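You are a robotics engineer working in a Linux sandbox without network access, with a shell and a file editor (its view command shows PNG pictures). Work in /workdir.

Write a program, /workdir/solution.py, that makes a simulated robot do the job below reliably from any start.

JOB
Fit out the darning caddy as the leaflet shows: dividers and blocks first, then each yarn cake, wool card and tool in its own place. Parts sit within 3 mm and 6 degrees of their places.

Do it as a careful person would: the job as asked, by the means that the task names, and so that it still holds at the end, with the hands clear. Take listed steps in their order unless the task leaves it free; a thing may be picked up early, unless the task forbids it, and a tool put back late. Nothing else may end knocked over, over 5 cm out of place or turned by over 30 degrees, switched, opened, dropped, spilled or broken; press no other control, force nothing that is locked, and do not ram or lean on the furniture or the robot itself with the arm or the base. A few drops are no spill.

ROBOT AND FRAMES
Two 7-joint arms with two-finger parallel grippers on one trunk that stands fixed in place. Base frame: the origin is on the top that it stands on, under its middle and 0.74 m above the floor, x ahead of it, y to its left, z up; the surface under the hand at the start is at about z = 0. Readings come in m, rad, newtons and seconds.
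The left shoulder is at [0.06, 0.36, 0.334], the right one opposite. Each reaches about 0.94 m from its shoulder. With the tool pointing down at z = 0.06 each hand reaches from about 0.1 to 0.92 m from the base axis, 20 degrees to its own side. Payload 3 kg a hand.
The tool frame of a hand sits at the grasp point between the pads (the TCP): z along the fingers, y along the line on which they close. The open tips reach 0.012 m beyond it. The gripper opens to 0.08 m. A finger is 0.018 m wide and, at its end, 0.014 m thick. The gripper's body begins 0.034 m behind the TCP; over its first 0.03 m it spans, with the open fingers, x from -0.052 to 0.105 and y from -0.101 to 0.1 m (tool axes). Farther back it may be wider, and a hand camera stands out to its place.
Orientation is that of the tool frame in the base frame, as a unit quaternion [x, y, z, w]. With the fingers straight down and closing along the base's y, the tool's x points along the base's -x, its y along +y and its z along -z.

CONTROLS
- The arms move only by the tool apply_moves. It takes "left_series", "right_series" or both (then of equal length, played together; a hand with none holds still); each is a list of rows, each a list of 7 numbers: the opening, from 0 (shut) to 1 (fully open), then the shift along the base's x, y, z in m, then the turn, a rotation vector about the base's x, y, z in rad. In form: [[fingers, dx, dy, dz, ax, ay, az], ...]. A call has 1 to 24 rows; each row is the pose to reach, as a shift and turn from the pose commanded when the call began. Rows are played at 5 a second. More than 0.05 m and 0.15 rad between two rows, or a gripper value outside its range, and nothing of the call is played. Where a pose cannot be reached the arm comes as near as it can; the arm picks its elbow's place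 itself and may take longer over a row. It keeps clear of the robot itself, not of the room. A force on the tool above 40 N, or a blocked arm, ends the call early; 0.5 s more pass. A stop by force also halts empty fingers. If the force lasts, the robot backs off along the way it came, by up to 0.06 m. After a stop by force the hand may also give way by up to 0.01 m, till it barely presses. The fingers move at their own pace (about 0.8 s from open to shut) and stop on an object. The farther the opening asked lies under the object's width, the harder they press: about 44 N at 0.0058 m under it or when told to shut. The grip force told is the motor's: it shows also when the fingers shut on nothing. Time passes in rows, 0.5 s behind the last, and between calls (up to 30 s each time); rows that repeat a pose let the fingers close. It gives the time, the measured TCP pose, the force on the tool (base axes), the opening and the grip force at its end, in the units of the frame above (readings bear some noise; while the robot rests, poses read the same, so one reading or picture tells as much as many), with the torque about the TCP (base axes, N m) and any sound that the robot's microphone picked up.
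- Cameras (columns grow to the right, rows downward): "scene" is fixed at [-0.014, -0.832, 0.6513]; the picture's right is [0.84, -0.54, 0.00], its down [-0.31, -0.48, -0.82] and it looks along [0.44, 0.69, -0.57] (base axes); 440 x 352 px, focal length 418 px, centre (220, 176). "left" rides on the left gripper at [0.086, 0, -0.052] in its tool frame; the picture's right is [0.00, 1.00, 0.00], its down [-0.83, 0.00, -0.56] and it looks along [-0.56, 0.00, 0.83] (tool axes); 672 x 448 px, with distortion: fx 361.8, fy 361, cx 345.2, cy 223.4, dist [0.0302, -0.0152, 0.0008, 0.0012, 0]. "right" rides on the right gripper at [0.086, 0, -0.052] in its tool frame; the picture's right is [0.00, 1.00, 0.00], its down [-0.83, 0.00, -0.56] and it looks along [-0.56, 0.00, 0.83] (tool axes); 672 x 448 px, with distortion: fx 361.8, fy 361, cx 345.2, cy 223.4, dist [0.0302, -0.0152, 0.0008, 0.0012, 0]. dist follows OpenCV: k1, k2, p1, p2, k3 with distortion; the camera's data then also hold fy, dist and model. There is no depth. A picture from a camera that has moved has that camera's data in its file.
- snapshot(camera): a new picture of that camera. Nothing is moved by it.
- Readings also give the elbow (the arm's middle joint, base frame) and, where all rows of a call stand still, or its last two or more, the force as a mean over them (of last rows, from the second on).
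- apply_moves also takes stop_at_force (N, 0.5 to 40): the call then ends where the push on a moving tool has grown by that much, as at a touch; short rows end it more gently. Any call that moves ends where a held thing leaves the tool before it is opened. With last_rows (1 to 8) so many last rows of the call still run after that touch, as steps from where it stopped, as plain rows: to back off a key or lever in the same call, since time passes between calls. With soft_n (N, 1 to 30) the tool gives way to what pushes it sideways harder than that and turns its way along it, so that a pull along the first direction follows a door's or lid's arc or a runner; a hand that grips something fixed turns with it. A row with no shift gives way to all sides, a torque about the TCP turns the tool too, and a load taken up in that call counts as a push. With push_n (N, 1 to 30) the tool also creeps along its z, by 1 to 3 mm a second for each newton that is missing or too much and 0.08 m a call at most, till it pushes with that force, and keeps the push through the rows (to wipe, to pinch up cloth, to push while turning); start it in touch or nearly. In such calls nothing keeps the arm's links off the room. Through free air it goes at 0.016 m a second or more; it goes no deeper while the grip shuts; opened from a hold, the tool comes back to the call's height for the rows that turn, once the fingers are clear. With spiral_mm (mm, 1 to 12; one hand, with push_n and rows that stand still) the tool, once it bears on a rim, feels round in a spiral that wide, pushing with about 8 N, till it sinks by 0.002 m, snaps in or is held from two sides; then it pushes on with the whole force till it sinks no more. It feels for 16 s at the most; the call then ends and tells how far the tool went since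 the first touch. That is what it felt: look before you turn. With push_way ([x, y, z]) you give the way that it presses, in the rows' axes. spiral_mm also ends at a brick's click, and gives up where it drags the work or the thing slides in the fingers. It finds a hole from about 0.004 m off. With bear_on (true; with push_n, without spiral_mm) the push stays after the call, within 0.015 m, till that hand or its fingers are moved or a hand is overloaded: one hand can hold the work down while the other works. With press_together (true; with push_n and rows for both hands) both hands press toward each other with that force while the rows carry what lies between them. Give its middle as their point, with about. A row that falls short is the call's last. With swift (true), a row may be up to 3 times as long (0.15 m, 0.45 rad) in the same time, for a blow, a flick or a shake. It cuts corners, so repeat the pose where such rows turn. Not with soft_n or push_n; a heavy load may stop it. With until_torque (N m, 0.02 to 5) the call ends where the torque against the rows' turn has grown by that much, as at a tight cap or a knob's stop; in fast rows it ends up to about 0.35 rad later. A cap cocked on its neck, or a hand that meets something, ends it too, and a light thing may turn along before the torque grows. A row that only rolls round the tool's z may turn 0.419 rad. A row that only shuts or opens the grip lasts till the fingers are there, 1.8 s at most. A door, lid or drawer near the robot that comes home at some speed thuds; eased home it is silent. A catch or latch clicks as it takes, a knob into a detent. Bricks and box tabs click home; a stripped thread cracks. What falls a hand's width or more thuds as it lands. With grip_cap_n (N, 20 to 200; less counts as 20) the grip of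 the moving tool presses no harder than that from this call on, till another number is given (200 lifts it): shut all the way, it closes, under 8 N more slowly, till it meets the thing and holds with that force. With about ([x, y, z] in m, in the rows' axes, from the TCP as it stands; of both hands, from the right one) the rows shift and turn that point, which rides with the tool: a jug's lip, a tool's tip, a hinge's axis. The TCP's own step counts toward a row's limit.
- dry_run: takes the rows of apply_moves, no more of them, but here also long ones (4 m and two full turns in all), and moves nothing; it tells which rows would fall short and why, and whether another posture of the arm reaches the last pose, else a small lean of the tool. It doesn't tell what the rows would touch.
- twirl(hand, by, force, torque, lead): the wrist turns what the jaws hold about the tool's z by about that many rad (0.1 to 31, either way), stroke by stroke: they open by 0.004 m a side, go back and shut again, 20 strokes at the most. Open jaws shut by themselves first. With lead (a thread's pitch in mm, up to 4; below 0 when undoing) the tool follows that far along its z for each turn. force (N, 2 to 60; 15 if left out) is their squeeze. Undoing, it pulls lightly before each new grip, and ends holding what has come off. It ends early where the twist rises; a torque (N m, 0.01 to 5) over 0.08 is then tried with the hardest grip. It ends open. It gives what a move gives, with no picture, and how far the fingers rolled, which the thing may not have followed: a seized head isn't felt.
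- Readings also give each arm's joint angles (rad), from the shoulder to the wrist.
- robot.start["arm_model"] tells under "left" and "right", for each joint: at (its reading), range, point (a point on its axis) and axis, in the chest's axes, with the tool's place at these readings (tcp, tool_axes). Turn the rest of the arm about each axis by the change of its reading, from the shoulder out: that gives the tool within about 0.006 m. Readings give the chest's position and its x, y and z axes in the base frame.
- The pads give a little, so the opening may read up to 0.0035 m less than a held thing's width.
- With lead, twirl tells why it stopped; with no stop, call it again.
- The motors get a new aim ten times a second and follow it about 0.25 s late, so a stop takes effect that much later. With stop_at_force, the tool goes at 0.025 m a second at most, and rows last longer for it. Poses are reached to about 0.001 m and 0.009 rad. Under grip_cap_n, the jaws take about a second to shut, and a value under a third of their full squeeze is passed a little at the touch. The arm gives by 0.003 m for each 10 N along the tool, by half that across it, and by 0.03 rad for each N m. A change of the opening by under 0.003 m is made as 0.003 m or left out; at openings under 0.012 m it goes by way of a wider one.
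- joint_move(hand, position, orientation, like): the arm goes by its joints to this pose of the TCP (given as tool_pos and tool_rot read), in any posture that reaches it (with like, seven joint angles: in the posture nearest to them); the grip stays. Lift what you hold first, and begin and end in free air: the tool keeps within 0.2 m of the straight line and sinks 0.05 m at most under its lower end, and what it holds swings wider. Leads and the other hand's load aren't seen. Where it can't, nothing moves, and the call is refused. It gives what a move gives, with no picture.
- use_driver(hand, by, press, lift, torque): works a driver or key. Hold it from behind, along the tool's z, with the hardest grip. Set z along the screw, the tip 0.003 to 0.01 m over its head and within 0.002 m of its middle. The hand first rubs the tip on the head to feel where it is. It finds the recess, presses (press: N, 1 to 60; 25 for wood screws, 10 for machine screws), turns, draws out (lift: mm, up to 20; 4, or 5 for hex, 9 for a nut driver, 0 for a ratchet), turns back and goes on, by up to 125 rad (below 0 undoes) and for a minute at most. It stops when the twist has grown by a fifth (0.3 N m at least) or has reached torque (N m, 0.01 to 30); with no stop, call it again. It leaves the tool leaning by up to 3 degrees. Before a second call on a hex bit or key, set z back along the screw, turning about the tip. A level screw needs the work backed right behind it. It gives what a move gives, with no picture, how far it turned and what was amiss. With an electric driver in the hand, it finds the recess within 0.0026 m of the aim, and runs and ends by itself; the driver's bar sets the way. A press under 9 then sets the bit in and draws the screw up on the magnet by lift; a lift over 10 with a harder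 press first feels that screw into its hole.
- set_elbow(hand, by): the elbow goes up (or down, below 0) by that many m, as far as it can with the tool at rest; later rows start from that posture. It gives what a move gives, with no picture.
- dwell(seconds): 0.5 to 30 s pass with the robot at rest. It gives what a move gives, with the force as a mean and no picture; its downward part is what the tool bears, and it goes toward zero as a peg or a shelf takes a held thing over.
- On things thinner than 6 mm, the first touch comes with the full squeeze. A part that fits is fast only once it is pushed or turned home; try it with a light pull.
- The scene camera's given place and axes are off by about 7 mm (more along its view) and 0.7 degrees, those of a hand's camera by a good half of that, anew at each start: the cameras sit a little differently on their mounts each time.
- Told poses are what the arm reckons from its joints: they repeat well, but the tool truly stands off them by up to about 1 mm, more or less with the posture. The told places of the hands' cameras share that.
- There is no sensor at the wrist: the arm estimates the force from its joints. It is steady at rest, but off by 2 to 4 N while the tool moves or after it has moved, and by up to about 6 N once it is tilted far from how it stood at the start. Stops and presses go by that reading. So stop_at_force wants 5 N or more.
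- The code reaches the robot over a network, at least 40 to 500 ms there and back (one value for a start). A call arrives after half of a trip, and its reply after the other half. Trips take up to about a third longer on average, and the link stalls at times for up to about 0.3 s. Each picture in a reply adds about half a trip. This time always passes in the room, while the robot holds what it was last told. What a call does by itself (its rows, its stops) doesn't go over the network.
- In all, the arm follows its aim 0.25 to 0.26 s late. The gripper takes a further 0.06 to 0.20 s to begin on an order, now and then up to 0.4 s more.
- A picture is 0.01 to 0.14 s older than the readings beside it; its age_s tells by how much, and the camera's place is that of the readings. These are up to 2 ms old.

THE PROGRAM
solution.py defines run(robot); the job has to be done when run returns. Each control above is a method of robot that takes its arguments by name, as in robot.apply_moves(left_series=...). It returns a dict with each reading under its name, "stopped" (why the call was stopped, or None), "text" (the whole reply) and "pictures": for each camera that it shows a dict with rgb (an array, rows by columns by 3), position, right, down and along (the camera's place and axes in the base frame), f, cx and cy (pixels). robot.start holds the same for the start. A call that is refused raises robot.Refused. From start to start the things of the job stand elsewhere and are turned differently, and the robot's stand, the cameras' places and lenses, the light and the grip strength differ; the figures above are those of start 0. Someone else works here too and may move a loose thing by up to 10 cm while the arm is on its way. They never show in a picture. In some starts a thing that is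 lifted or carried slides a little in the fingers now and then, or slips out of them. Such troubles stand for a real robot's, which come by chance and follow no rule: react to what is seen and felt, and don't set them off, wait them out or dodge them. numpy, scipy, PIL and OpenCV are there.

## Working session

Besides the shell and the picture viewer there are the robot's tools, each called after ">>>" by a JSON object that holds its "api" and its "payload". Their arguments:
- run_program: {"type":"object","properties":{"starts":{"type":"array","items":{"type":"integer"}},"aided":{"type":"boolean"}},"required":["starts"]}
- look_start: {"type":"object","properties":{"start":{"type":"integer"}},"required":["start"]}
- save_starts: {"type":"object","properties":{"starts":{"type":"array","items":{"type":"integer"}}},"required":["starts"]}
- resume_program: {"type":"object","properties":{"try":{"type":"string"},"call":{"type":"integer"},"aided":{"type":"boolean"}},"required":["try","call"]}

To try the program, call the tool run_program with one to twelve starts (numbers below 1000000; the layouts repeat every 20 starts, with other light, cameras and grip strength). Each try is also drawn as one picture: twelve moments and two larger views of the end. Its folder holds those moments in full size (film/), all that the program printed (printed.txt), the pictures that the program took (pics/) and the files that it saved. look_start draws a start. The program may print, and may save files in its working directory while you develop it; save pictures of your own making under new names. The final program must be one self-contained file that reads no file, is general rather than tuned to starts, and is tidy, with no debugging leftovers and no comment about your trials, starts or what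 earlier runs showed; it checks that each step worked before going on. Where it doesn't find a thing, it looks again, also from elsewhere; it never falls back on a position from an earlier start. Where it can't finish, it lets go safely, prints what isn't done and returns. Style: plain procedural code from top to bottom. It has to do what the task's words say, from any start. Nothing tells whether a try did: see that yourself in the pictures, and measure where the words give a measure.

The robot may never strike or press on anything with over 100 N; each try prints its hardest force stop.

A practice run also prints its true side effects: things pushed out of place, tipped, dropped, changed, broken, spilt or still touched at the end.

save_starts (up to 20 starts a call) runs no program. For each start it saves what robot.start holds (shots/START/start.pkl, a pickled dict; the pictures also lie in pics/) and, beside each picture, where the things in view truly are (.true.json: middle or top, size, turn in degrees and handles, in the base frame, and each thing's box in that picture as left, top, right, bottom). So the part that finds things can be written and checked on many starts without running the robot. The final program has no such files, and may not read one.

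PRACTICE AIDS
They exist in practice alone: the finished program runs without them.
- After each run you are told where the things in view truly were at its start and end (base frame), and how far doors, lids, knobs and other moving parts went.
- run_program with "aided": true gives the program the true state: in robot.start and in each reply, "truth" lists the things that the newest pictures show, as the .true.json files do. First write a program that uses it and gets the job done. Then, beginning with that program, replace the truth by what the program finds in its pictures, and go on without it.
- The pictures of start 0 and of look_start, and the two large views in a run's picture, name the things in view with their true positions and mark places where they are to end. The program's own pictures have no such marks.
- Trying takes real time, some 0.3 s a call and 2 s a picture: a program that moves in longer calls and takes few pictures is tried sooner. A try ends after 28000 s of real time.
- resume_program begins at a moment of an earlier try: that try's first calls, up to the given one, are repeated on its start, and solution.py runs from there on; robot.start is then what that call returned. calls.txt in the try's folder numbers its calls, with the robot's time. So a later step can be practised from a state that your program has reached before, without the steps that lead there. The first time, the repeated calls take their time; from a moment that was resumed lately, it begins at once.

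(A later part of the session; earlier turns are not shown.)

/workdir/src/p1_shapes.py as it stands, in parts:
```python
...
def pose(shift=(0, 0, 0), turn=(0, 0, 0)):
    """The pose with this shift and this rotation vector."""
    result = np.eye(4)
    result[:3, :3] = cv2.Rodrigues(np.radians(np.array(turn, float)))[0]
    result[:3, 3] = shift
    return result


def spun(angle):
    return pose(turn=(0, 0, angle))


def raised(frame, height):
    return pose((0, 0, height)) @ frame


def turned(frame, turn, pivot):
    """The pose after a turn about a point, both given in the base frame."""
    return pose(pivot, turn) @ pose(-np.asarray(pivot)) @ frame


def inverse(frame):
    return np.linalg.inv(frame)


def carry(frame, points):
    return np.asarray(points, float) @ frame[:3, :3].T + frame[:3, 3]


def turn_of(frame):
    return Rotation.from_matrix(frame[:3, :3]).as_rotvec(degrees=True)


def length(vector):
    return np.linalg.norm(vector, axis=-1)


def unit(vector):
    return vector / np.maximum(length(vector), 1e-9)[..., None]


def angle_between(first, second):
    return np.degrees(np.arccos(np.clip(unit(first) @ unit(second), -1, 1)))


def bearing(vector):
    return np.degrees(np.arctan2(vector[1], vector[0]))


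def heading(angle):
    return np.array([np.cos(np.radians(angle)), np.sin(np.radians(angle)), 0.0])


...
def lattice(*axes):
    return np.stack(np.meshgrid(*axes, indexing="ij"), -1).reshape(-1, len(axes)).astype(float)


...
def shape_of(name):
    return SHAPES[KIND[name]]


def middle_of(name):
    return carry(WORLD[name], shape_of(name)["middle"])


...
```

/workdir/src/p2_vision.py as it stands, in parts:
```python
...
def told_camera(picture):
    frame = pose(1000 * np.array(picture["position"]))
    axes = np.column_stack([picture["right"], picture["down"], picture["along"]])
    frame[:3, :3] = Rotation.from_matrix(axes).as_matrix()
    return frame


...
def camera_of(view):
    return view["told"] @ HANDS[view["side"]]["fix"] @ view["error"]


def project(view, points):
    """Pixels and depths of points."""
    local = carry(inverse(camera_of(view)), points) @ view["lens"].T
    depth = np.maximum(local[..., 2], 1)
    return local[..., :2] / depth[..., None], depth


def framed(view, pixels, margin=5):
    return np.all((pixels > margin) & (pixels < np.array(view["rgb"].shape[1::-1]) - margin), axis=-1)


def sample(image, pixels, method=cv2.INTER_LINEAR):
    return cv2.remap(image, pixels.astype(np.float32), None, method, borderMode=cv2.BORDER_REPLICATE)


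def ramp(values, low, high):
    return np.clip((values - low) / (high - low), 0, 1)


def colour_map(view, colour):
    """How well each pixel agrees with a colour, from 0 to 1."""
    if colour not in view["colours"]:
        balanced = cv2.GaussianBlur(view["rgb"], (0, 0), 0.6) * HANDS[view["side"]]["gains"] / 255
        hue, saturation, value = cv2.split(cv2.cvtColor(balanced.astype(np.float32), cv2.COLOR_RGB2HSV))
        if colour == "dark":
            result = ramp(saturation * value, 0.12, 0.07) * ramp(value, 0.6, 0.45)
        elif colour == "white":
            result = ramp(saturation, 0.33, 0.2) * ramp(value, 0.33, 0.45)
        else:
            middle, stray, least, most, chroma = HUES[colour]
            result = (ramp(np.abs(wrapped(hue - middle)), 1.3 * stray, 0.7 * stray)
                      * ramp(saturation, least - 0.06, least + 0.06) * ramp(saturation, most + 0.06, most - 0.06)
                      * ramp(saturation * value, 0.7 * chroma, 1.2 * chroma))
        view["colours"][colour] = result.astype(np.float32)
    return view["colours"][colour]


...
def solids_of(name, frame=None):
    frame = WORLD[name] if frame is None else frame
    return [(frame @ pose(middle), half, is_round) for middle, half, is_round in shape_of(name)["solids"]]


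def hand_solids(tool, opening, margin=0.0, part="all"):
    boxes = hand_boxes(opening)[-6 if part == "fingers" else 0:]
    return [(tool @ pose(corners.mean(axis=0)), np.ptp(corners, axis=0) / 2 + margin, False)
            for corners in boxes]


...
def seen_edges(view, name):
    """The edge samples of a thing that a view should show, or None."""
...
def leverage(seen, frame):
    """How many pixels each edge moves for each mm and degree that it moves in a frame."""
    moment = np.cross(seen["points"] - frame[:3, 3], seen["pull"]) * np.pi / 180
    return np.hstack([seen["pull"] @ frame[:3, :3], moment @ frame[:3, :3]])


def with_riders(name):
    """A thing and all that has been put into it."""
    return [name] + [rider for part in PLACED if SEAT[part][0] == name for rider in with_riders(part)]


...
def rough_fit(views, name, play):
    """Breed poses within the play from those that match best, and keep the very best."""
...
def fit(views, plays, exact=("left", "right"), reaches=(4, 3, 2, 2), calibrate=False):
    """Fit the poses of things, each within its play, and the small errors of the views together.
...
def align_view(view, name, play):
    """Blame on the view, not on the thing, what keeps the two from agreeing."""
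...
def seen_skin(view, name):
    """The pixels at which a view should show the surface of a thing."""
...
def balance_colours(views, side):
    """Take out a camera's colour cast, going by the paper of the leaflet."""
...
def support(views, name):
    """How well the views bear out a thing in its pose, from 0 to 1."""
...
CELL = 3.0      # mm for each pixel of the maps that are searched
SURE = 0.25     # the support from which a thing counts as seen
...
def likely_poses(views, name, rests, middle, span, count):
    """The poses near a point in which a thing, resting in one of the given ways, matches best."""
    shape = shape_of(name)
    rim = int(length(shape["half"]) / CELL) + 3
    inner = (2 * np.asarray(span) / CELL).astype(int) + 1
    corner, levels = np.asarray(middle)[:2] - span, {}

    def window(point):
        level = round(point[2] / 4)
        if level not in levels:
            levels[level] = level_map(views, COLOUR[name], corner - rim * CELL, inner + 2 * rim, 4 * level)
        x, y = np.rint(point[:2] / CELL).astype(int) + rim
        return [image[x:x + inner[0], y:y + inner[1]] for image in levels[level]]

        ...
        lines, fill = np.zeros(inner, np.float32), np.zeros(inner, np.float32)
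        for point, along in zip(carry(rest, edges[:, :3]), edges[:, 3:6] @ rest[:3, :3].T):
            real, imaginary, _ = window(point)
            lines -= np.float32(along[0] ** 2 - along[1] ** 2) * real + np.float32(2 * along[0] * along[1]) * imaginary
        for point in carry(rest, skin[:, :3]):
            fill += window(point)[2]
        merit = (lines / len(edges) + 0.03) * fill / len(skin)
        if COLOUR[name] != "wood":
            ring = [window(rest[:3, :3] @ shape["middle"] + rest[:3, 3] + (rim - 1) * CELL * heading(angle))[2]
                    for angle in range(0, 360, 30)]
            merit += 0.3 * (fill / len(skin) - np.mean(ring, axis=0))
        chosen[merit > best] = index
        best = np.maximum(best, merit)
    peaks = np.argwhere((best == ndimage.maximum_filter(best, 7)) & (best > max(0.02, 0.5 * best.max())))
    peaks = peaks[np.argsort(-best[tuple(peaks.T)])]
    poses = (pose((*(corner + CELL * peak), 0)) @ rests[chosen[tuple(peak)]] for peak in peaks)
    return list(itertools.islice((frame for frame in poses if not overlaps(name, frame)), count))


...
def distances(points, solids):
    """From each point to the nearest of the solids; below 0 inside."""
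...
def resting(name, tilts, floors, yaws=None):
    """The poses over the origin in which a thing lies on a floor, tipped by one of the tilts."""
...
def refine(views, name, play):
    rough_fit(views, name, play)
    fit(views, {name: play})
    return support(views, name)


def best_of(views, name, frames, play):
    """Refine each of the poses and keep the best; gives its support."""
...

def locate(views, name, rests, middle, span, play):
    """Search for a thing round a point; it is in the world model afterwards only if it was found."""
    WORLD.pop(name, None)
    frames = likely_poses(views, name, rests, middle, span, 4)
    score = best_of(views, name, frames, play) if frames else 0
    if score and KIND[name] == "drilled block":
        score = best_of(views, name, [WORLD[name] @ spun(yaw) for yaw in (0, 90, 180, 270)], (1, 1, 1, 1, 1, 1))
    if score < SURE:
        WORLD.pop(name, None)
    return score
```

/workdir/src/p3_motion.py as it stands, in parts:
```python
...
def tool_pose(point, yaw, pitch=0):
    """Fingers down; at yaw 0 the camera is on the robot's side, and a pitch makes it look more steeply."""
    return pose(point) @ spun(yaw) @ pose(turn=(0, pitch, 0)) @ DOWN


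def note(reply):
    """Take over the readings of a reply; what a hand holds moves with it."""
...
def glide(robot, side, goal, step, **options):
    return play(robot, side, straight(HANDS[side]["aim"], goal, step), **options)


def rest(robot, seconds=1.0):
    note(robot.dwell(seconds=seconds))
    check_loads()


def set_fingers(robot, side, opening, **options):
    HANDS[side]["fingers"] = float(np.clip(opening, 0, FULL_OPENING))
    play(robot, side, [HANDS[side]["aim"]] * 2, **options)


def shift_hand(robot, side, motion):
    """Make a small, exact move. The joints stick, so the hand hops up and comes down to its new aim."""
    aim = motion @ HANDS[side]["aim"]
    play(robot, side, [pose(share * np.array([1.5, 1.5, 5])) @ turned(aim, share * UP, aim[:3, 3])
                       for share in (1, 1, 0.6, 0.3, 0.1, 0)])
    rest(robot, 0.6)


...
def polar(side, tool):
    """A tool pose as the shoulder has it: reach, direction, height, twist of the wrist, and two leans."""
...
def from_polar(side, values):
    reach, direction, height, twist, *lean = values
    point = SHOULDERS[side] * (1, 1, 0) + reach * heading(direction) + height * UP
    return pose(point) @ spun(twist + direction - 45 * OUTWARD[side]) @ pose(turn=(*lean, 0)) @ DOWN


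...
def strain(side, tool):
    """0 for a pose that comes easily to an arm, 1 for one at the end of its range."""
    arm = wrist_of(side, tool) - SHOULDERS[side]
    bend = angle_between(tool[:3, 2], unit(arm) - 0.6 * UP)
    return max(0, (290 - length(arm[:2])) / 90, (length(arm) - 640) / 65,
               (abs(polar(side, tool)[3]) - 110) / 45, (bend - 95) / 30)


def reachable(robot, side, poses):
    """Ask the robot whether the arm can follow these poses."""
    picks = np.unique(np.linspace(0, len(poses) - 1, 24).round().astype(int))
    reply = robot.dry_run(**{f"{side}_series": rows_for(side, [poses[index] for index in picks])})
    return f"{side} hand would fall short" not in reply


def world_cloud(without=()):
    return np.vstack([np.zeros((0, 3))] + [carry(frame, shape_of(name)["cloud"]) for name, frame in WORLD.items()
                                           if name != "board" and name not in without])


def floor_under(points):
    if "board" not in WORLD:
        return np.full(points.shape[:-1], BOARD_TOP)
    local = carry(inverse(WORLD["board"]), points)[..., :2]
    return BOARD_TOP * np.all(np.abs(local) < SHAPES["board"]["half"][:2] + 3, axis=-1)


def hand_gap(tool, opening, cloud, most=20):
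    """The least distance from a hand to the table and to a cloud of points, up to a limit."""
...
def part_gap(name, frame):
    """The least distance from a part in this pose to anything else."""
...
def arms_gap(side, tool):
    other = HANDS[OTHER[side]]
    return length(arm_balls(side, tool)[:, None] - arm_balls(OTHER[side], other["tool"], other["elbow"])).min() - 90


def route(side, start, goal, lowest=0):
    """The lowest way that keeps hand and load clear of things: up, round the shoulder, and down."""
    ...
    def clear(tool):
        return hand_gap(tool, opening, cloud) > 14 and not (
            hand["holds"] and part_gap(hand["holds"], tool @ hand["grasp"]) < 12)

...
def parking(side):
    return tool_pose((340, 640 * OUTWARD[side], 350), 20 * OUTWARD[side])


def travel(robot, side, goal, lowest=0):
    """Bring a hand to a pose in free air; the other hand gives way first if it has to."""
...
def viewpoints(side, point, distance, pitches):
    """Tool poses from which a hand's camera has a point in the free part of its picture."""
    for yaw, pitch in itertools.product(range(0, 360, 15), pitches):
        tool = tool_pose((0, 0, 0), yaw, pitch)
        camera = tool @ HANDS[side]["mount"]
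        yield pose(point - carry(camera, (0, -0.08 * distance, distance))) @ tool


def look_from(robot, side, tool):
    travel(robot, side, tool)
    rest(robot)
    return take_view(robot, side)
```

```bash
cd /workdir; python3 - <<'E'
s=open('src/p2_vision.py').read()
s=s.replace('''            ring = [window(rest[:3, :3] @ shape["middle"] + rest[:3, 3] + (rim - 1) * CELL * heading(angle))[2]
                    for angle in range(0, 360, 30)]
''','''            radius = length(carry(rest, shape["cloud"])[:, :2]).max() + 2 * CELL
            ring = [window(carry(rest, shape["middle"]) + radius * heading(angle))[2] for angle in range(0, 360, 30)]
''')
s=s.replace('''    rim = int(length(shape["half"]) / CELL) + 3''','''    rim = int(length(shape["half"]) / CELL) + 4''')
s=s.replace('max(0.02, 0.5 * best.max())','max(0.02, 0.3 * best.max())')
s=s.replace('ramp(saturation, 0.33, 0.2) * ramp(value, 0.33, 0.45)','ramp(saturation, 0.36, 0.22) * ramp(value, 0.3, 0.42)')
a=s.index('def locate(')
s=s[:a]+'''def locate(views, name, families, middle, span, play):
    """Search round a point for a thing that rests in one of the families of poses.

    Tells whether it was found; if not, the world model stays as it was.
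    """
    before = {rider: WORLD.pop(rider) for rider in with_riders(name) if rider in WORLD}
    placed, PLACED[:] = PLACED[:], [part for part in PLACED if part not in before]
    frames = [frame for rests in families for frame in likely_poses(views, name, rests, middle, span, 3)]
    score = best_of(views, name, frames, play) if frames else 0
    if score and KIND[name] in ("drilled block", "cake"):
        turns = [turned(WORLD[name], yaw * UP, middle_of(name)) for yaw in (0, 90, 180, 270)]
        score = best_of(views, name, turns, np.multiply(play, 0.6))
    found, PLACED[:] = WORLD.pop(name, None), placed
    WORLD.update(before)
    if score < SURE:
        return False
    if name == "caddy" and name in before and found[:3, 0] @ before[name][:3, 0] < 0:
        found = found @ spun(180)
    WORLD.update({rider: found @ inverse(before[name]) @ frame for rider, frame in before.items()})
    WORLD[name] = found
    return True
'''
open('src/p2_vision.py','w').write(s)
E
cat > src/p4_survey.py <<'E'


# ---------------------------------------------------------------- finding the things

# How far a pose may be off: along x, y, z and about them.
LEVEL_PLAY = (3, 3, 0.5, 0.15, 0.15, 2)
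STANDING_PLAY = (2, 2, 0.5, 1.5, 1.5, 3)
LOOSE_PLAY = (3, 3, 4, 8, 8, 8)

UPRIGHT = (0, 0, 0)
STAND_FLOOR = 13.0
IN_STANDS = ("long divider", "short divider", "card", "tool", "needle case")
FLAT = ("long divider", "short divider", "card")


def tilt_of(name):
    return angle_between(WORLD[name][:3, 2], UP)


def fallen_tilts(name):
    if KIND[name] in ROUND:
        return [(0, 102 if KIND[name] == "mushroom" else 90, 0)]
    if KIND[name] in FLAT:
        return [(90, 0, 0)]
    return [(90, 0, 0), (0, 90, 0), (180, 0, 0)]


def ground(views, name):
    """Where a loose part is nearly upright on the board or the table, take it to be exactly so."""
    frame, floor = WORLD[name], floor_under(WORLD[name][:3, 3])
    if tilt_of(name) < 7 and abs(frame[2, 3] - floor) < 5:
        WORLD[name] = pose((*middle_of(name)[:2], floor)) @ spun(bearing(frame[:3, 0]))
        fit(views, {name: (2, 2, 0.2, 0.2, 0.2, 3)})


def find(views, name, middle=(450, 0), span=(300, 640), fallen=False):
    """Search the views for a thing, round a point. Flat parts, tools and blocks count as upright unless fallen."""
    kind = KIND[name]
    if kind in ("board", "basket", "leaflet"):
        tilt = (0, -55, 0) if kind == "leaflet" else UPRIGHT
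        rests = resting(name, [tilt], [0], range(-12, 13, 2))
        return locate(views, name, [rests], middle, span, (4, 4, 0.3, 0.1, 0.1, 1.5))
    if name not in SEAT:
        return locate(views, name, [resting(name, [UPRIGHT], [BOARD_TOP])], middle, span, LEVEL_PLAY)
    if kind in IN_STANDS and not fallen:
        return locate(views, name, [resting(name, [UPRIGHT], [STAND_FLOOR])], middle, span, STANDING_PLAY)
    tilts = [UPRIGHT] + (fallen_tilts(name) if fallen or kind in ROUND else [])
    found = locate(views, name, [resting(name, [tilt], [6]) for tilt in tilts], middle, span, LOOSE_PLAY)
    if found:
        ground(views, name)
    return found


def overview(robot, side, x, y):
    tool = tool_pose((0, 0, 0), 0, 25)
    return look_from(robot, side, pose((x, y, 440) - (tool @ HANDS[side]["mount"])[:3, 3]) @ tool)


def look_at(robot, side, point, distance, pitch, yaw):
    """A view of a point, from as near the wished yaw as the arm can have it."""
    tools = [tool for tool in viewpoints(side, point, distance, (pitch, pitch + 20)) if strain(side, tool) < 0.9]
    cloud = world_cloud()
    for tool in sorted(tools, key=lambda tool: length(turn_of(tool @ inverse(tool_pose(point, yaw, pitch)))))[:8]:
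        if hand_gap(tool, FULL_OPENING, cloud) > 15 and reachable(robot, side, route(side, HANDS[side]["aim"], tool)):
            return [look_from(robot, side, tool)]
    return []


def face_label(views):
    """Turn the caddy's pose so that its x points away from the side that bears the label."""
    paper = []
    for end in (-1, 1):
        points = carry(WORLD["caddy"], lattice([72.1 * end], range(-25, 26, 5), range(14, 27, 4)))
        shares = [0]
        for view in views:
            eye, pixels = camera_of(view)[:3, 3], project(view, points)[0]
            if end * unit(eye - points[0]) @ WORLD["caddy"][:3, 0] > 0.25 and framed(view, pixels).all():
                colours = sample(view["rgb"], pixels[None])[0] * HANDS[view["side"]]["gains"]
                shares.append(np.median(colours.min(axis=1) / (colours.max(axis=1) + 1)))
        paper.append(max(shares))
    if paper[1] > paper[0] + 0.15 and paper[0] > 0:
        WORLD["caddy"] = WORLD["caddy"] @ spun(180)


def survey(robot):
    """Look the table over, calibrate both cameras on the caddy, and find all things."""
    for side in sorted(HANDS, key=lambda side: -HANDS[side]["tool"][1, 3] * OUTWARD[side]):
        travel(robot, side, parking(side))
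    wide = [overview(robot, side, 375, y * OUTWARD[side]) for side in HANDS for y in (430, 220, 0)]
    if not find(wide, "caddy"):
        wide += [overview(robot, side, 480, y * OUTWARD[side]) for side in HANDS for y in (330, 110)]
        if not find(wide, "caddy"):
            raise RuntimeError("the caddy is not to be seen")
    find(wide, "leaflet", (680, 0), (200, 450))
    near = [view for side in ("right", "left") for yaw, pitch in ((0, 30), (0, 0), (80, 10), (160, 10))
            for view in look_at(robot, side, middle_of("caddy"), 270, pitch, -yaw * OUTWARD[side])]
    for view in wide + near:
        align_view(view, "caddy", (5, 5, 4, 0.5, 0.5, 1.5))
        view.pop("field", None)
    fit(wide + near, {"caddy": (20, 20, 0.7, 0.1, 0.1, 5)}, exact=(), calibrate=True)
    if find(wide, "leaflet", (680, 0), (200, 450)):
        for side in HANDS:
            balance_colours(wide + near, side)
    face_label(near)
    for name in ("board", "first stand", "second stand"):
        find(wide, name)
    find(wide, "basket", (400, 650), (200, 200))
    for name in ("slotted block", "drilled block", "rack"):
        find(wide + near, name)
    for name in SEAT:
        if name not in WORLD:
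            look_for(robot, wide, name)


def look_for(robot, views, name):
    """Find a part: in the views at hand, else by closer looks at the stands, else by new overviews."""
    homes = [home for home in ("rack", "first stand", "second stand")
             if KIND[name] in IN_STANDS and home in WORLD and (home == "rack") == ("divider" in name)]
    if "divider" in name and homes and find(views, name, middle_of("rack"), (60, 60)):
        return True
    if "divider" not in name and find(views, name):
        return True
    for home in homes:
        side = "left" if middle_of(home)[1] > 0 else "right"
        closer = [view for yaw in (0, 90) for view in look_at(robot, side, middle_of(home) + 30 * UP, 270, 0,
                                                              -yaw * OUTWARD[side])]
        if find(closer, name, middle_of(home), (110, 110)):
            return True
    views = [overview(robot, side, x, y * OUTWARD[side]) for side in HANDS
             for x, y in ((400, 520), (520, 330), (520, 110), (330, 60))]
    return find(views, name, fallen=True) or (KIND[name] in IN_STANDS and find(views, name))


def in_view(views, name):
    """Whether the views show enough of a thing to tell if it is there."""
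    return any(seen and len(seen["points"]) > 25 and len(seen_skin(view, name)) > 25
               for view in views for seen in [seen_edges(view, name)])


def follow_changes(views):
    """Look for the loose things that the views do not show where they were."""
    for name in list(WORLD):
        if name not in ("board", "leaflet", "basket", *PLACED, *(hand["holds"] for hand in HANDS.values())):
            if in_view(views, name) and support(views, name) < SURE:
                find(views, name, middle_of(name), (125, 125))
E
cat > src/p5_job.py <<'E'


# ---------------------------------------------------------------- choosing a grip

# For each kind: its width in the fingers, and where on it (x, z) the tool may take it.
GRIPS = {"long divider": (4, [(0, 42)]), "short divider": (4, [(0, 41), (17, 32), (-17, 32)]),
         "slotted block": (54, [(0, 44)]), "drilled block": (54, [(0, 44)]), "cake": (49, [(0, 44.5)]),
         "mushroom": (19, [(0, 72)]), "card": (3, [(0, 65)]), "tool": (12, [(0, 59)]),
         "needle case": (16, [(0, 65)])}
LYING_GRIPS = {"cake": (24, 30, 36), "mushroom": (60, 68), "tool": (45, 55), "needle case": (50, 62)}


def steadied(name):
    """The pose for which a grip is chosen: upright if the part nearly is, a round one with its y level."""
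    frame = WORLD[name]
    if tilt_of(name) < 6:
        hold = (0, 0, GRIPS[KIND[name]][1][0][1])
        return pose(carry(frame, hold) - hold) @ spun(bearing(frame[:3, 0]))
    if KIND[name] in ROUND:
        return frame @ spun(bearing(frame[2, :2]))
    return frame


def grips_of(name):
    """Tool poses in the frame of a part, each with the width that the fingers meet and its pitch."""
    kind = KIND[name]
    width, spots = GRIPS[kind]
    yaws = np.arange(0, 360, 7.5 if kind in ROUND else 180 if kind in FLAT else 90)
    pitches = (0, -10, 10, -20, 20, -30, 30)
    if kind in ROUND and tilt_of(name) > 50:
        spots, yaws, pitches = [(0, z) for z in LYING_GRIPS[kind]], (0, 180), range(-65, 66, 5)
    return [(tool_pose((x, 0, z), yaw, pitch), width + 4 * ("block" in kind and yaw % 180 == 90), pitch)
            for (x, z), yaw, pitch in itertools.product(spots, yaws, pitches)]


def seat_of(name):
    """A part's place, in the turn about its axis that is nearest to its present one and looks the same."""
    holder, place = SEAT[name]
    seat = WORLD[holder] @ place
    if KIND[name] == "short divider" and "long divider" in PLACED:
        slack = carry(inverse(WORLD["caddy"]), carry(WORLD["long divider"], (place[1, 3] * np.sign(
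            WORLD["long divider"][:3, 0] @ WORLD["caddy"][:3, 1]), 0, 0))) - place[:3, 3]
        seat = WORLD["caddy"] @ pose(np.clip(slack, -0.6, 0.6) * (0.5, 0.5, 0)) @ place
    relative = inverse(seat) @ WORLD[name]
    spin = np.degrees(np.arctan2(relative[1, 0] - relative[0, 1], relative[0, 0] + relative[1, 1]))
    if KIND[name] in ROUND:
        return seat @ spun(spin)
    return seat @ spun(180 * (abs(spin) > 90 and KIND[name] != "drilled block"))


def spins_of(name):
    kind = KIND[name]
    return np.arange(0, 360, 7.5) if kind in ROUND else [0] if kind == "drilled block" else [0, 180]


def free_spots(name):
    """Upright poses for a part on the open board, the nearest first."""
    spots = carry(WORLD["board"], lattice(range(-135, 136, 30), range(-405, 406, 30), [BOARD_TOP]))
    solids = [solid for other in WORLD if other not in (name, "board") for solid in solids_of(other)]
    room = distances(spots + 10 * UP, solids)
    spots = spots[np.argsort(length(spots - middle_of(name)) - 4 * np.minimum(room, 110))]
    return [pose((*spot[:2], BOARD_TOP)) for spot in spots[:24:4]]


def finger_room(tool, width, spares, cloud):
    """The cost of having open fingers round a part there, and the opening that suits."""
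    for cost, spare in enumerate(spares):
        opening = float(np.clip(width + spare, 12.5, FULL_OPENING))
        gap = hand_gap(tool, opening, cloud, 8)
        if gap > 1.2:
            return 0.5 * cost + (8 - gap) / 8, opening
    return np.inf, None


def effort(side, tool):
    load = strain(side, tool)
    crossing = max(0, -OUTWARD[side] * tool[1, 3]) / 250
    return np.inf if load > 1.1 else 1.5 * load + crossing + abs(polar(side, tool)[3]) / 400


def plans_for(name, goals):
    """All ways to take a part and bring it to one of the goals (pose and cost), the best first."""
    cloud, own, start = world_cloud([name]), shape_of(name)["cloud"], steadied(name)
    plans, endings = [], {}
    for grip, width, pitch in grips_of(name):
        taking, opening = finger_room(start @ grip, width, (24, 14, 7), cloud)
        if taking == np.inf or hand_gap(raised(grip, 500), width + 7, own + 500 * UP) < 0.3:
            continue
        efforts = {side: taking + abs(pitch) / 20 + effort(side, start @ grip) for side in HANDS}
        for goal, cost in goals:
            tool = goal @ grip
            key = tuple(np.round(tool.ravel(), 2))
            if key not in endings:
                for drop in (0, 4, 8, 11):
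                    leaving, release = finger_room(raised(tool, drop), width, (14, 8, 4), cloud)
                    if leaving < np.inf:
                        break
                endings[key] = {side: leaving + 0.25 * drop + effort(side, tool) for side in HANDS}, drop, release
            ending, drop, release = endings[key]
            plans += [{"cost": efforts[side] + ending[side] + cost, "side": side, "grip": grip, "width": width,
                       "opening": opening, "goal": goal, "drop": drop, "release": release} for side in HANDS]
    return sorted((plan for plan in plans if plan["cost"] < np.inf), key=lambda plan: plan["cost"])


def feasible(robot, name, plan):
    side, take, leave = plan["side"], steadied(name) @ plan["grip"], plan["goal"] @ plan["grip"]
    stops = [HANDS[side]["aim"], raised(take, 110), take, raised(take, 110), raised(leave, 110), leave]
    way = [from_polar(side, row) for first, last in zip(stops, stops[1:])
           for row in np.linspace(polar(side, first), polar(side, last), 5)[1:]]
    return reachable(robot, side, way)


def choose_plan(robot, name):
    """A plan that ends in the part's place if there is one, else one that stands it on the board."""
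    turn_cost = 1.0 if KIND[name] in ("card", "tool", "needle case") else 0.0
    seats = [(seat_of(name) @ spun(spin), turn_cost * (spin != 0)) for spin in spins_of(name)]
    spots = [(spot @ spun(spin), 0.1 * rank) for rank, spot in enumerate(free_spots(name))
             for spin in range(0, 360, 15)]
    for final, goals in ((True, seats), (False, spots)):
        if final and tilt_of(name) > 50:
            continue
        plans = plans_for(name, goals)
        while plans:
            plan = plans[0]
            if feasible(robot, name, plan):
                return {**plan, "final": final}
            plans = [other for other in plans if other["side"] != plan["side"]
                     or length(turn_of(inverse(plan["grip"]) @ other["grip"])) > 9]
    raise RuntimeError(f"neither hand can take the {name} as it lies")


# ---------------------------------------------------------------- taking a part

def still_there(view, name):
    """Measure a loose part afresh in a close view; tells whether it is where it was thought to be."""
    before = WORLD[name]
    upright = tilt_of(name) < 7
    play = STANDING_PLAY if KIND[name] in IN_STANDS else (2, 2, 0.2, 0.2, 0.2, 3) if upright else (2, 2, 1, 2, 2, 4)
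    if refine([view], name, play) > SURE and length(WORLD[name][:3, 3] - before[:3, 3]) < 10:
        return True
    WORLD[name] = before
    return False


def take(robot, name, plan):
    side = plan["side"]
    hand, start = HANDS[side], steadied(name)
    hand["fingers"] = max(plan["opening"], 30)
    travel(robot, side, raised(start @ plan["grip"], 50))
    set_fingers(robot, side, plan["opening"])
    view = take_view(robot, side)
    if not still_there(view, name):
        raise RuntimeError(f"the {name} is not where it was")
    follow_changes([view])
    target = pose(steadied(name)[:3, 3]) @ pose(-start[:3, 3]) @ start @ plan["grip"]
    if KIND[name] not in ROUND:
        target = steadied(name) @ plan["grip"]
    if hand_gap(target, plan["opening"], world_cloud([name])) < 0.3:
        raise RuntimeError(f"there is no room for the fingers round the {name}")
    glide(robot, side, raised(target, 30), 10)
    if not glide(robot, side, target, 4, stop_at_force=9):
        raise RuntimeError(f"the fingers met something on their way to the {name}")
    set_fingers(robot, side, 0, grip_cap_n=30)
    if not plan["width"] - 3.5 < hand["opening"] < plan["width"] + 4 or hand["opening"] < 1:
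        raise RuntimeError(f"the fingers did not close on the {name}")
    hand.update(holds=name, width=plan["width"], grasp=inverse(plan["grip"]))
    WORLD[name] = hand["tool"] @ hand["grasp"]
    glide(robot, side, raised(hand["aim"], 30), 5)


# ---------------------------------------------------------------- putting a part in its place

IN_HAND_PLAY = (2.5, 0.4, 2.5, 0.5, 3, 0.5)
# How well the foot of each kind is lined up before it goes down.
FINE = {"long divider": 0.35, "short divider": 0.35, "slotted block": 0.5, "drilled block": 0.5, "cake": 1.0,
        "mushroom": 1.0, "card": 0.4, "tool": 0.3, "needle case": 0.3}


def foot_offsets(name):
    """For the corners of a part's foot: how far they are from their places, in the axes of the place."""
    half = shape_of(name)["half"] * (0.3 if KIND[name] in ROUND else 1)
    corners = lattice((-half[0], half[0]), (-half[1], half[1]), [0])
    return carry(inverse(seat_of(name)) @ WORLD[name], corners) - corners


def doubt(views, name):
    """How unsure the foot of a part would remain after fitting it to these views."""
    knowledge = np.eye(6) / 9
    for view in views:
        seen = seen_edges(view, name)
        if seen:
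            levers = leverage(seen, WORLD[name]) * seen["weight"][:, None]
            knowledge += levers.T @ levers / 6
    return np.sqrt(np.diag(inverse(knowledge))[:5] @ (1, 1, 0.3, 0.3, 0.3))


def post_watcher(robot, view, name):
    """Bring the free hand to where its camera best adds to the view of the hand that holds a part."""
    holder, side = HANDS[view["side"]], OTHER[view["side"]]
    hand, cloud = HANDS[side], world_cloud()
    point = (WORLD[name][:3, 3] + seat_of(name)[:3, 3]) / 2 + 15 * UP
    hands = hand_solids(holder["tool"], holder["opening"], 1.5)
    options = []
    for tool in [hand["aim"], *viewpoints(side, point, 290, (-25, -10)), *viewpoints(side, point, 350, (-25,))]:
        if strain(side, tool) < 0.6 and arms_gap(side, tool) > 35 and hand_gap(tool, FULL_OPENING, cloud) > 15:
            planned = {**view, "side": side, "told": tool @ hand["mount"], "error": np.eye(4),
                       "hands": hands + hand_solids(tool, FULL_OPENING, 1.5, "fingers")}
            cost = doubt([view, planned], name) + doubt([planned], SEAT[name][0]) + 0.03 * effort(side, tool)
            options.append((cost * (0.8 if tool is hand["aim"] else 1), tool))
    for _, tool in sorted(options, key=lambda option: option[0])[:10]:
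        if tool is hand["aim"] and hand["fingers"] == FULL_OPENING:
            return
        hand["fingers"] = FULL_OPENING
        way = route(side, hand["aim"], tool)
        if min(arms_gap(side, step) for step in way) > 20 and reachable(robot, side, way):
            play(robot, side, way)
            return rest(robot)


def measure(robot, side, name, play=IN_HAND_PLAY):
    """Fit a part and the things that take it to new views of both hands; gives the part's support."""
    views = [take_view(robot, side), take_view(robot, OTHER[side])]
    if in_view(views[1:], "caddy"):
        align_view(views[1], "caddy", (1.2, 1.2, 1, 0.1, 0.1, 0.3))
    rough_fit(views, name, play)
    plays = {"caddy": (1.5, 1.5, 0.8, 0.15, 0.15, 0.7), name: play}
    if SEAT[name][0] != "caddy":
        plays[SEAT[name][0]] = (0.5, 0.5, 0.2, 0.2, 0.2, 0.7)
    elif KIND[name] == "short divider":
        plays["long divider"] = (0.3, 0.3, 0.2, 0.5, 0.5, 0.2)
    fit(views, plays, exact=(side,))
    if HANDS[side]["holds"]:
        HANDS[side]["grasp"] = inverse(HANDS[side]["tool"]) @ WORLD[name]
    return support(views, name)


def rim_height(name):
    """How far above its place a part first comes close to something."""
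    seat = seat_of(name)
    return next((height for height in range(60, 0, -1) if part_gap(name, raised(seat, height)) < 1.6), 0) - 1


def line_up(robot, side, name, height):
    """Hold a part right over its place, at a height."""
    for _ in range(6):
        if measure(robot, side, name) < SURE:
            raise RuntimeError(f"the {name} is not to be seen in the fingers")
        offsets = foot_offsets(name)
        if np.abs(offsets[:, :2]).max() < FINE[KIND[name]] and np.abs(offsets[:, 2] - height).max() < 1.2:
            return
        shift_hand(robot, side, raised(seat_of(name), height) @ inverse(WORLD[name]))


def wiggle(robot, side, name, size):
    """Feel round in growing circles, with the push that the hand has."""
    aim, foot = HANDS[side]["aim"], WORLD[name][:3, 3]
    twist = 0 if KIND[name] in ROUND else np.degrees(0.7 * size / shape_of(name)["half"][0])
    play(robot, side, [pose(size * share * heading(67 * step))
                       @ turned(aim, twist * share * np.sin(0.45 * step) * UP, foot)
                       for step, share in enumerate([*np.linspace(0.4, 1, 19), 0.5, 0, 0])])


def insert(robot, name, plan):
    side, hand = plan["side"], HANDS[plan["side"]]
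    rim = rim_height(name)
    travel(robot, side, raised(plan["goal"], rim + 14) @ inverse(hand["grasp"]))
    rest(robot)
    view = take_view(robot, side)
    if refine([view], "caddy", (2, 2, 0.3, 0.05, 0.05, 1)) < SURE:
        raise RuntimeError("the caddy is not where it was")
    post_watcher(robot, view, name)
    for attempt in range(5):
        line_up(robot, side, name, rim + 3)
        glide(robot, side, raised(hand["aim"], rim - 2.5 - foot_offsets(name)[:, 2].mean()), 0.8)
        for size in (0, 1.0, 1.6):
            if size:
                wiggle(robot, side, name, size)
            rest(robot, 0.5)
            measure(robot, side, name)
            if foot_offsets(name)[:, 2].max() < rim - 1.2:
                break
        else:
            glide(robot, side, raised(hand["aim"], 8), 3)
            continue
        for size in (1.0, 1.6, 0):
            glide(robot, side, raised(hand["aim"], plan["drop"] - foot_offsets(name)[:, 2].mean()), 2, stop_at_force=8)
            rest(robot, 0.5)
            measure(robot, side, name)
            if foot_offsets(name)[:, 2].max() < plan["drop"] + 1.5:
                return
            if size:
                glide(robot, side, raised(hand["aim"], -2), 1)
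                wiggle(robot, side, name, size)
        glide(robot, side, raised(hand["aim"], rim + 5 - foot_offsets(name)[:, 2].min()), 4)
    raise RuntimeError(f"the {name} does not go into its place")


def set_down(robot, name, plan):
    side, hand = plan["side"], HANDS[plan["side"]]
    tool = plan["goal"] @ inverse(hand["grasp"])
    travel(robot, side, raised(tool, 20))
    rest(robot)
    views = [take_view(robot, side)]
    refine(views, name, IN_HAND_PLAY)
    hand["grasp"] = inverse(hand["tool"]) @ WORLD[name]
    glide(robot, side, raised(plan["goal"] @ inverse(hand["grasp"]), 8), 4)
    glide(robot, side, raised(hand["aim"], -11), 1, stop_at_force=6)


def let_go(robot, side, opening):
    hand = HANDS[side]
    hand["holds"] = None
    set_fingers(robot, side, opening)
    glide(robot, side, raised(hand["aim"], 25), 5)
    glide(robot, side, raised(hand["aim"], 30), 15)


def in_place(name):
    error = inverse(seat_of(name)) @ WORLD[name]
    middle = shape_of(name)["middle"]
    return length(carry(error, middle) - middle) < 2.5 and length(turn_of(error)) < 5


def fit_part(robot, name):
    """Bring one part to its place; tells whether it was seen there."""
    for _ in range(4):
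        plan = choose_plan(robot, name)
        side = plan["side"]
        take(robot, name, plan)
        (insert if plan["final"] else set_down)(robot, name, plan)
        let_go(robot, side, plan["release"])
        rest(robot)
        if plan["final"]:
            WORLD[name] = seat_of(name)
            if measure(robot, side, name, (1, 1, 2, 1.5, 1.5, 1.5)) > SURE and in_place(name):
                PLACED.append(name)
                return True
            return False
        WORLD[name] = plan["goal"]
    return False


def run(robot):
    WORLD.clear()
    PLACED.clear()
    HANDS.update({side: {"holds": None, "fix": np.eye(4), "gains": np.ones(3)} for side in OTHER})
    note(robot.start)
    for side, hand in HANDS.items():
        hand.update(aim=hand["tool"], fingers=FULL_OPENING,
                    mount=inverse(hand["tool"]) @ told_camera(robot.start["pictures"][side]))
    survey(robot)
    for name in SEAT:
        if not fit_part(robot, name):
            print(f"Not done: the {name} is not in its place.")
            break
    for side in HANDS:
        travel(robot, side, parking(side))
E
cat > src/dev.py <<'E'


# ================= development wrapper
import pickle as _pk, time as _time, traceback as _tb, os as _os
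_T = {"t": 0, "n": 0, "f": open("trace.txt", "w"), "views": [], "last": None, "v": 0}
def _log(*a):
    print(f"[{_T['n']} {_T['t']:.0f}s]", *a, file=_T["f"], flush=True)
def _show(T): return f"[{T[0,3]:.1f} {T[1,3]:.1f} {T[2,3]:.1f} yaw {bearing(T[:3,0]):.1f} tilt {angle_between(T[:3,2],UP):.1f}]"
def _r(a, n=1): return np.round(np.asarray(a, float), n).tolist()
class _Robot:
    def __init__(s, r): s._r = r; s.start = r.start; s.Refused = r.Refused
    def __getattr__(s, k):
        f = getattr(s._r, k)
        def g(**kw):
            r = f(**kw); _T["n"] += 1
            if "t" in r: _T["t"] = r["t"]
            ex = " | ".join(l for l in r["text"].split("\n") if not l.startswith(("left_", "right_", "chest", "t:", "left joints", "right joints")))
            if k != "snapshot" and ex.strip() and (k != "dry_run" or "fall short" in ex): _log("  reply", k, ex[:260])
            if "truth" in r: _T["truth"] = r["truth"]
            return r
        return g
def _wrap(name, before=None, after=None):
    f = globals()[name]
    def g(*a, **k):
        if before: before(*a, **k)
        r = f(*a, **k)
        if after: after(r, *a, **k)
        return r
    globals()[name] = g
def _state():
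    return dict(WORLD=dict(WORLD), HANDS={s: dict(h) for s, h in HANDS.items()}, PLACED=list(PLACED))
_take_view = take_view
def take_view(robot, side):
    v = _take_view(robot, side); v["id"] = _T["v"]; _T["v"] += 1; v["call"] = _T["n"]; _T["views"].append(v)
    for old in _T["views"][:-30]: old["colours"].clear(); old.pop("field", None)
    _T["views"] = _T["views"][-30:]
    _pk.dump({**{k: v[k] for k in ("side", "lens", "told", "hands", "id", "call")}, "jpg": cv2.imencode(".jpg", v["rgb"].round().astype(np.uint8), [1, 98, cv2.IMWRITE_JPEG_SAMPLING_FACTOR, cv2.IMWRITE_JPEG_SAMPLING_FACTOR_444])[1], "before": _state()}, _T["vf"])
    return v
def _mark(tag, ids=None):
    vs = [v for v in _T["views"] if ids is None or v["id"] in ids]
    _pk.dump({"tag": tag, "ids": ids, "errors": {v["id"]: v["error"] for v in vs}, "call": _T["n"], **_state()}, _T["vf"]); _T["vf"].flush()
_T["vf"] = open("views.pkl", "wb")
def _a_measure(r, robot, side, name, *a, **k):
    o = foot_offsets(name); h = HANDS[side]; ids = [_T["v"] - 2, _T["v"] - 1]
    _log(f"  meas v{ids[0]} s={r:.2f} dx={o[:,0].mean():.2f} dy={_r(o[[0,3],1],2)} z={_r(o[[0,3],2])} tilt={tilt_of(name):.1f} F={_r(h['force'])} lag={_r(h['tool'][:3,3]-h['aim'][:3,3])} op={h['opening']:.1f} cad={_r(WORLD['caddy'][:3,3])},{bearing(WORLD['caddy'][:3,0]):.2f}" + (f" gr={_r(inverse(h['grasp'])[:3,3])}" if h["holds"] else ""))
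    _mark("measure " + name, ids)
_wrap("measure", after=_a_measure)
_wrap("choose_plan", after=lambda p, robot, name: _log("PLAN", name, _show(WORLD[name]), p["side"], f"cost {p['cost']:.1f} open {p['opening']} rel {p['release']} drop {p['drop']} final {p['final']} grip {_r(p['grip'][:3,3])} pitch {angle_between(p['grip'][:3,2],-UP):.0f} take {_r(polar(p['side'], steadied(name) @ p['grip']),0)} leave {_r(polar(p['side'], p['goal'] @ p['grip']),0)}"))
_wrap("find", after=lambda r, views, name, *a, **k: _log("  find", name, r, _show(WORLD[name]) if r else "", f"{support(views, name):.2f}" if r else "", "v", views[0].get("id") if views else None, len(views)))
_wrap("still_there", after=lambda r, view, name: (_log("  still", name, r, _show(WORLD[name]), f"v{view['id']} s={support([view], name):.2f}"), _mark("still " + name, [view["id"]])))
_wrap("survey", after=lambda r, robot: (_mark("survey"), _log("fix", [_r([*h["fix"][:3, 3], *turn_of(h["fix"])], 2) for h in HANDS.values()], _show(WORLD["caddy"]))))
_wrap("take", after=lambda r, robot, name, plan: _log("  took op", HANDS[plan["side"]]["opening"]))
_wrap("wiggle", before=lambda robot, side, name, size: _log("  wiggle", size))
_wrap("rim_height", after=lambda r, name: _log("  rim", r))
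_wrap("post_watcher", after=lambda r, robot, view, name: _log("  watcher", _r(HANDS[OTHER[view["side"]]]["tool"][:3, 3], 0), _r(polar(OTHER[view["side"]], HANDS[OTHER[view["side"]]]["tool"])[3:], 0)))
_wrap("fit_part", before=lambda robot, name: (_pk.dump(_state(), open(f"state_{_T['n']}.pkl", "wb")), _log("PART", name)), after=lambda r, robot, name: _log("DONE" if r else "FAILED", name, f"cpu {_time.process_time():.0f}"))
_run = run
def run(robot):
    try:
        _run(_Robot(robot))
    except Exception:
        _log(_tb.format_exc()); print(_tb.format_exc()[-400:])
    _mark("end"); _log("END cpu", _time.process_time())
E
cat > build.py <<'E'
import glob,sys
src=''.join(open(f).read() for f in sorted(glob.glob('/workdir/src/p[0-9]_*.py')))
if len(sys.argv)<2 or sys.argv[1]!='final':
    src+=open('/workdir/src/dev.py').read()
    for extra in sys.argv[1:]: src+=open(extra).read()
compile(src,'solution.py','exec')
open('/workdir/solution.py','w').write(src);print(len(src.split('\n')),'lines')
E
cp solution.py collect.py; python3 build.py
```

```text
1554 lines
```

>>> {"api": "run_program", "payload": {"starts": [4]}}

```text
start 4: the program ran to its end; ended at 262 s after 180 calls; force stops 0; side effects: none; picture: runs/011_start4/film.png
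truly, at the start (base frame, m): long divider middle [0.378, 0.31, 0.039], turned -90.0 degrees; short divider middle [0.34, 0.31, 0.038], turned -90.0 degrees; short divider middle [0.302, 0.31, 0.038], turned -90.0 degrees; yarn cake middle [0.509, 0.271, 0.033], turned -16.0 degrees; yarn cake middle [0.418, 0.454, 0.033], turned -9.0 degrees; yarn cake middle [0.492, -0.087, 0.033], turned -153.0 degrees; slotted block middle [0.5, 0.07, 0.031], turned -90.0 degrees; drilled block middle [0.471, -0.008, 0.031], turned -179.0 degrees; small darning mushroom middle [0.345, -0.412, 0.051], turned 167.0 degrees; darning wool card middle [0.473, -0.301, 0.044], turned -90.0 degrees; darning wool card middle [0.473, -0.169, 0.044], turned -90.0 degrees; darning wool card middle [0.473, -0.235, 0.044], turned -90.0 degrees; short loom pick middle [0.345, -0.286, 0.058], turned -90.0 degrees; short crochet hook middle [0.345, -0.154, 0.058], turned -90.0 degrees; latch hook middle [0.345, -0.242, 0.058], turned -90.0 degrees; needle case middle [0.345, -0.198, 0.05], turned -90.0 degrees
truly, at the end (base frame, m): long divider middle [0.355, 0.019, 0.043], turned -90.0 degrees; short divider middle [0.34, 0.31, 0.038], turned -90.0 degrees; short divider middle [0.354, 0.05, 0.042], turned -180.0 degrees; yarn cake middle [0.509, 0.271, 0.033], turned -16.0 degrees; yarn cake middle [0.418, 0.454, 0.033], turned -9.0 degrees; yarn cake middle [0.492, -0.087, 0.033], turned -153.0 degrees; slotted block middle [0.5, 0.07, 0.031], turned -90.0 degrees; drilled block middle [0.471, -0.008, 0.031], turned -179.0 degrees; small darning mushroom middle [0.345, -0.412, 0.051], turned 167.0 degrees; darning wool card middle [0.473, -0.301, 0.044], turned -90.0 degrees; darning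 wool card middle [0.473, -0.169, 0.044], turned -90.0 degrees; darning wool card middle [0.473, -0.235, 0.044], turned -90.0 degrees; short loom pick middle [0.345, -0.286, 0.058], turned -90.0 degrees; short crochet hook middle [0.345, -0.154, 0.058], turned -90.0 degrees; latch hook middle [0.345, -0.242, 0.058], turned -90.0 degrees; needle case middle [0.345, -0.198, 0.05], turned -90.0 degrees
.py", line 1516, in g
    r = f(*a, **k)
  File "solution.py", line 1462, in fit_part
    take(robot, name, plan)
    ~~~~^^^^^^^^^^^^^^^^^^^
  File "solution.py", line 1516, in g
    r = f(*a, **k)
  File "solution.py", line 1295, in take
    raise RuntimeError(f"the fingers met something on their way to the {name}")
RuntimeError: the fingers met something on their way to the right short divider
```

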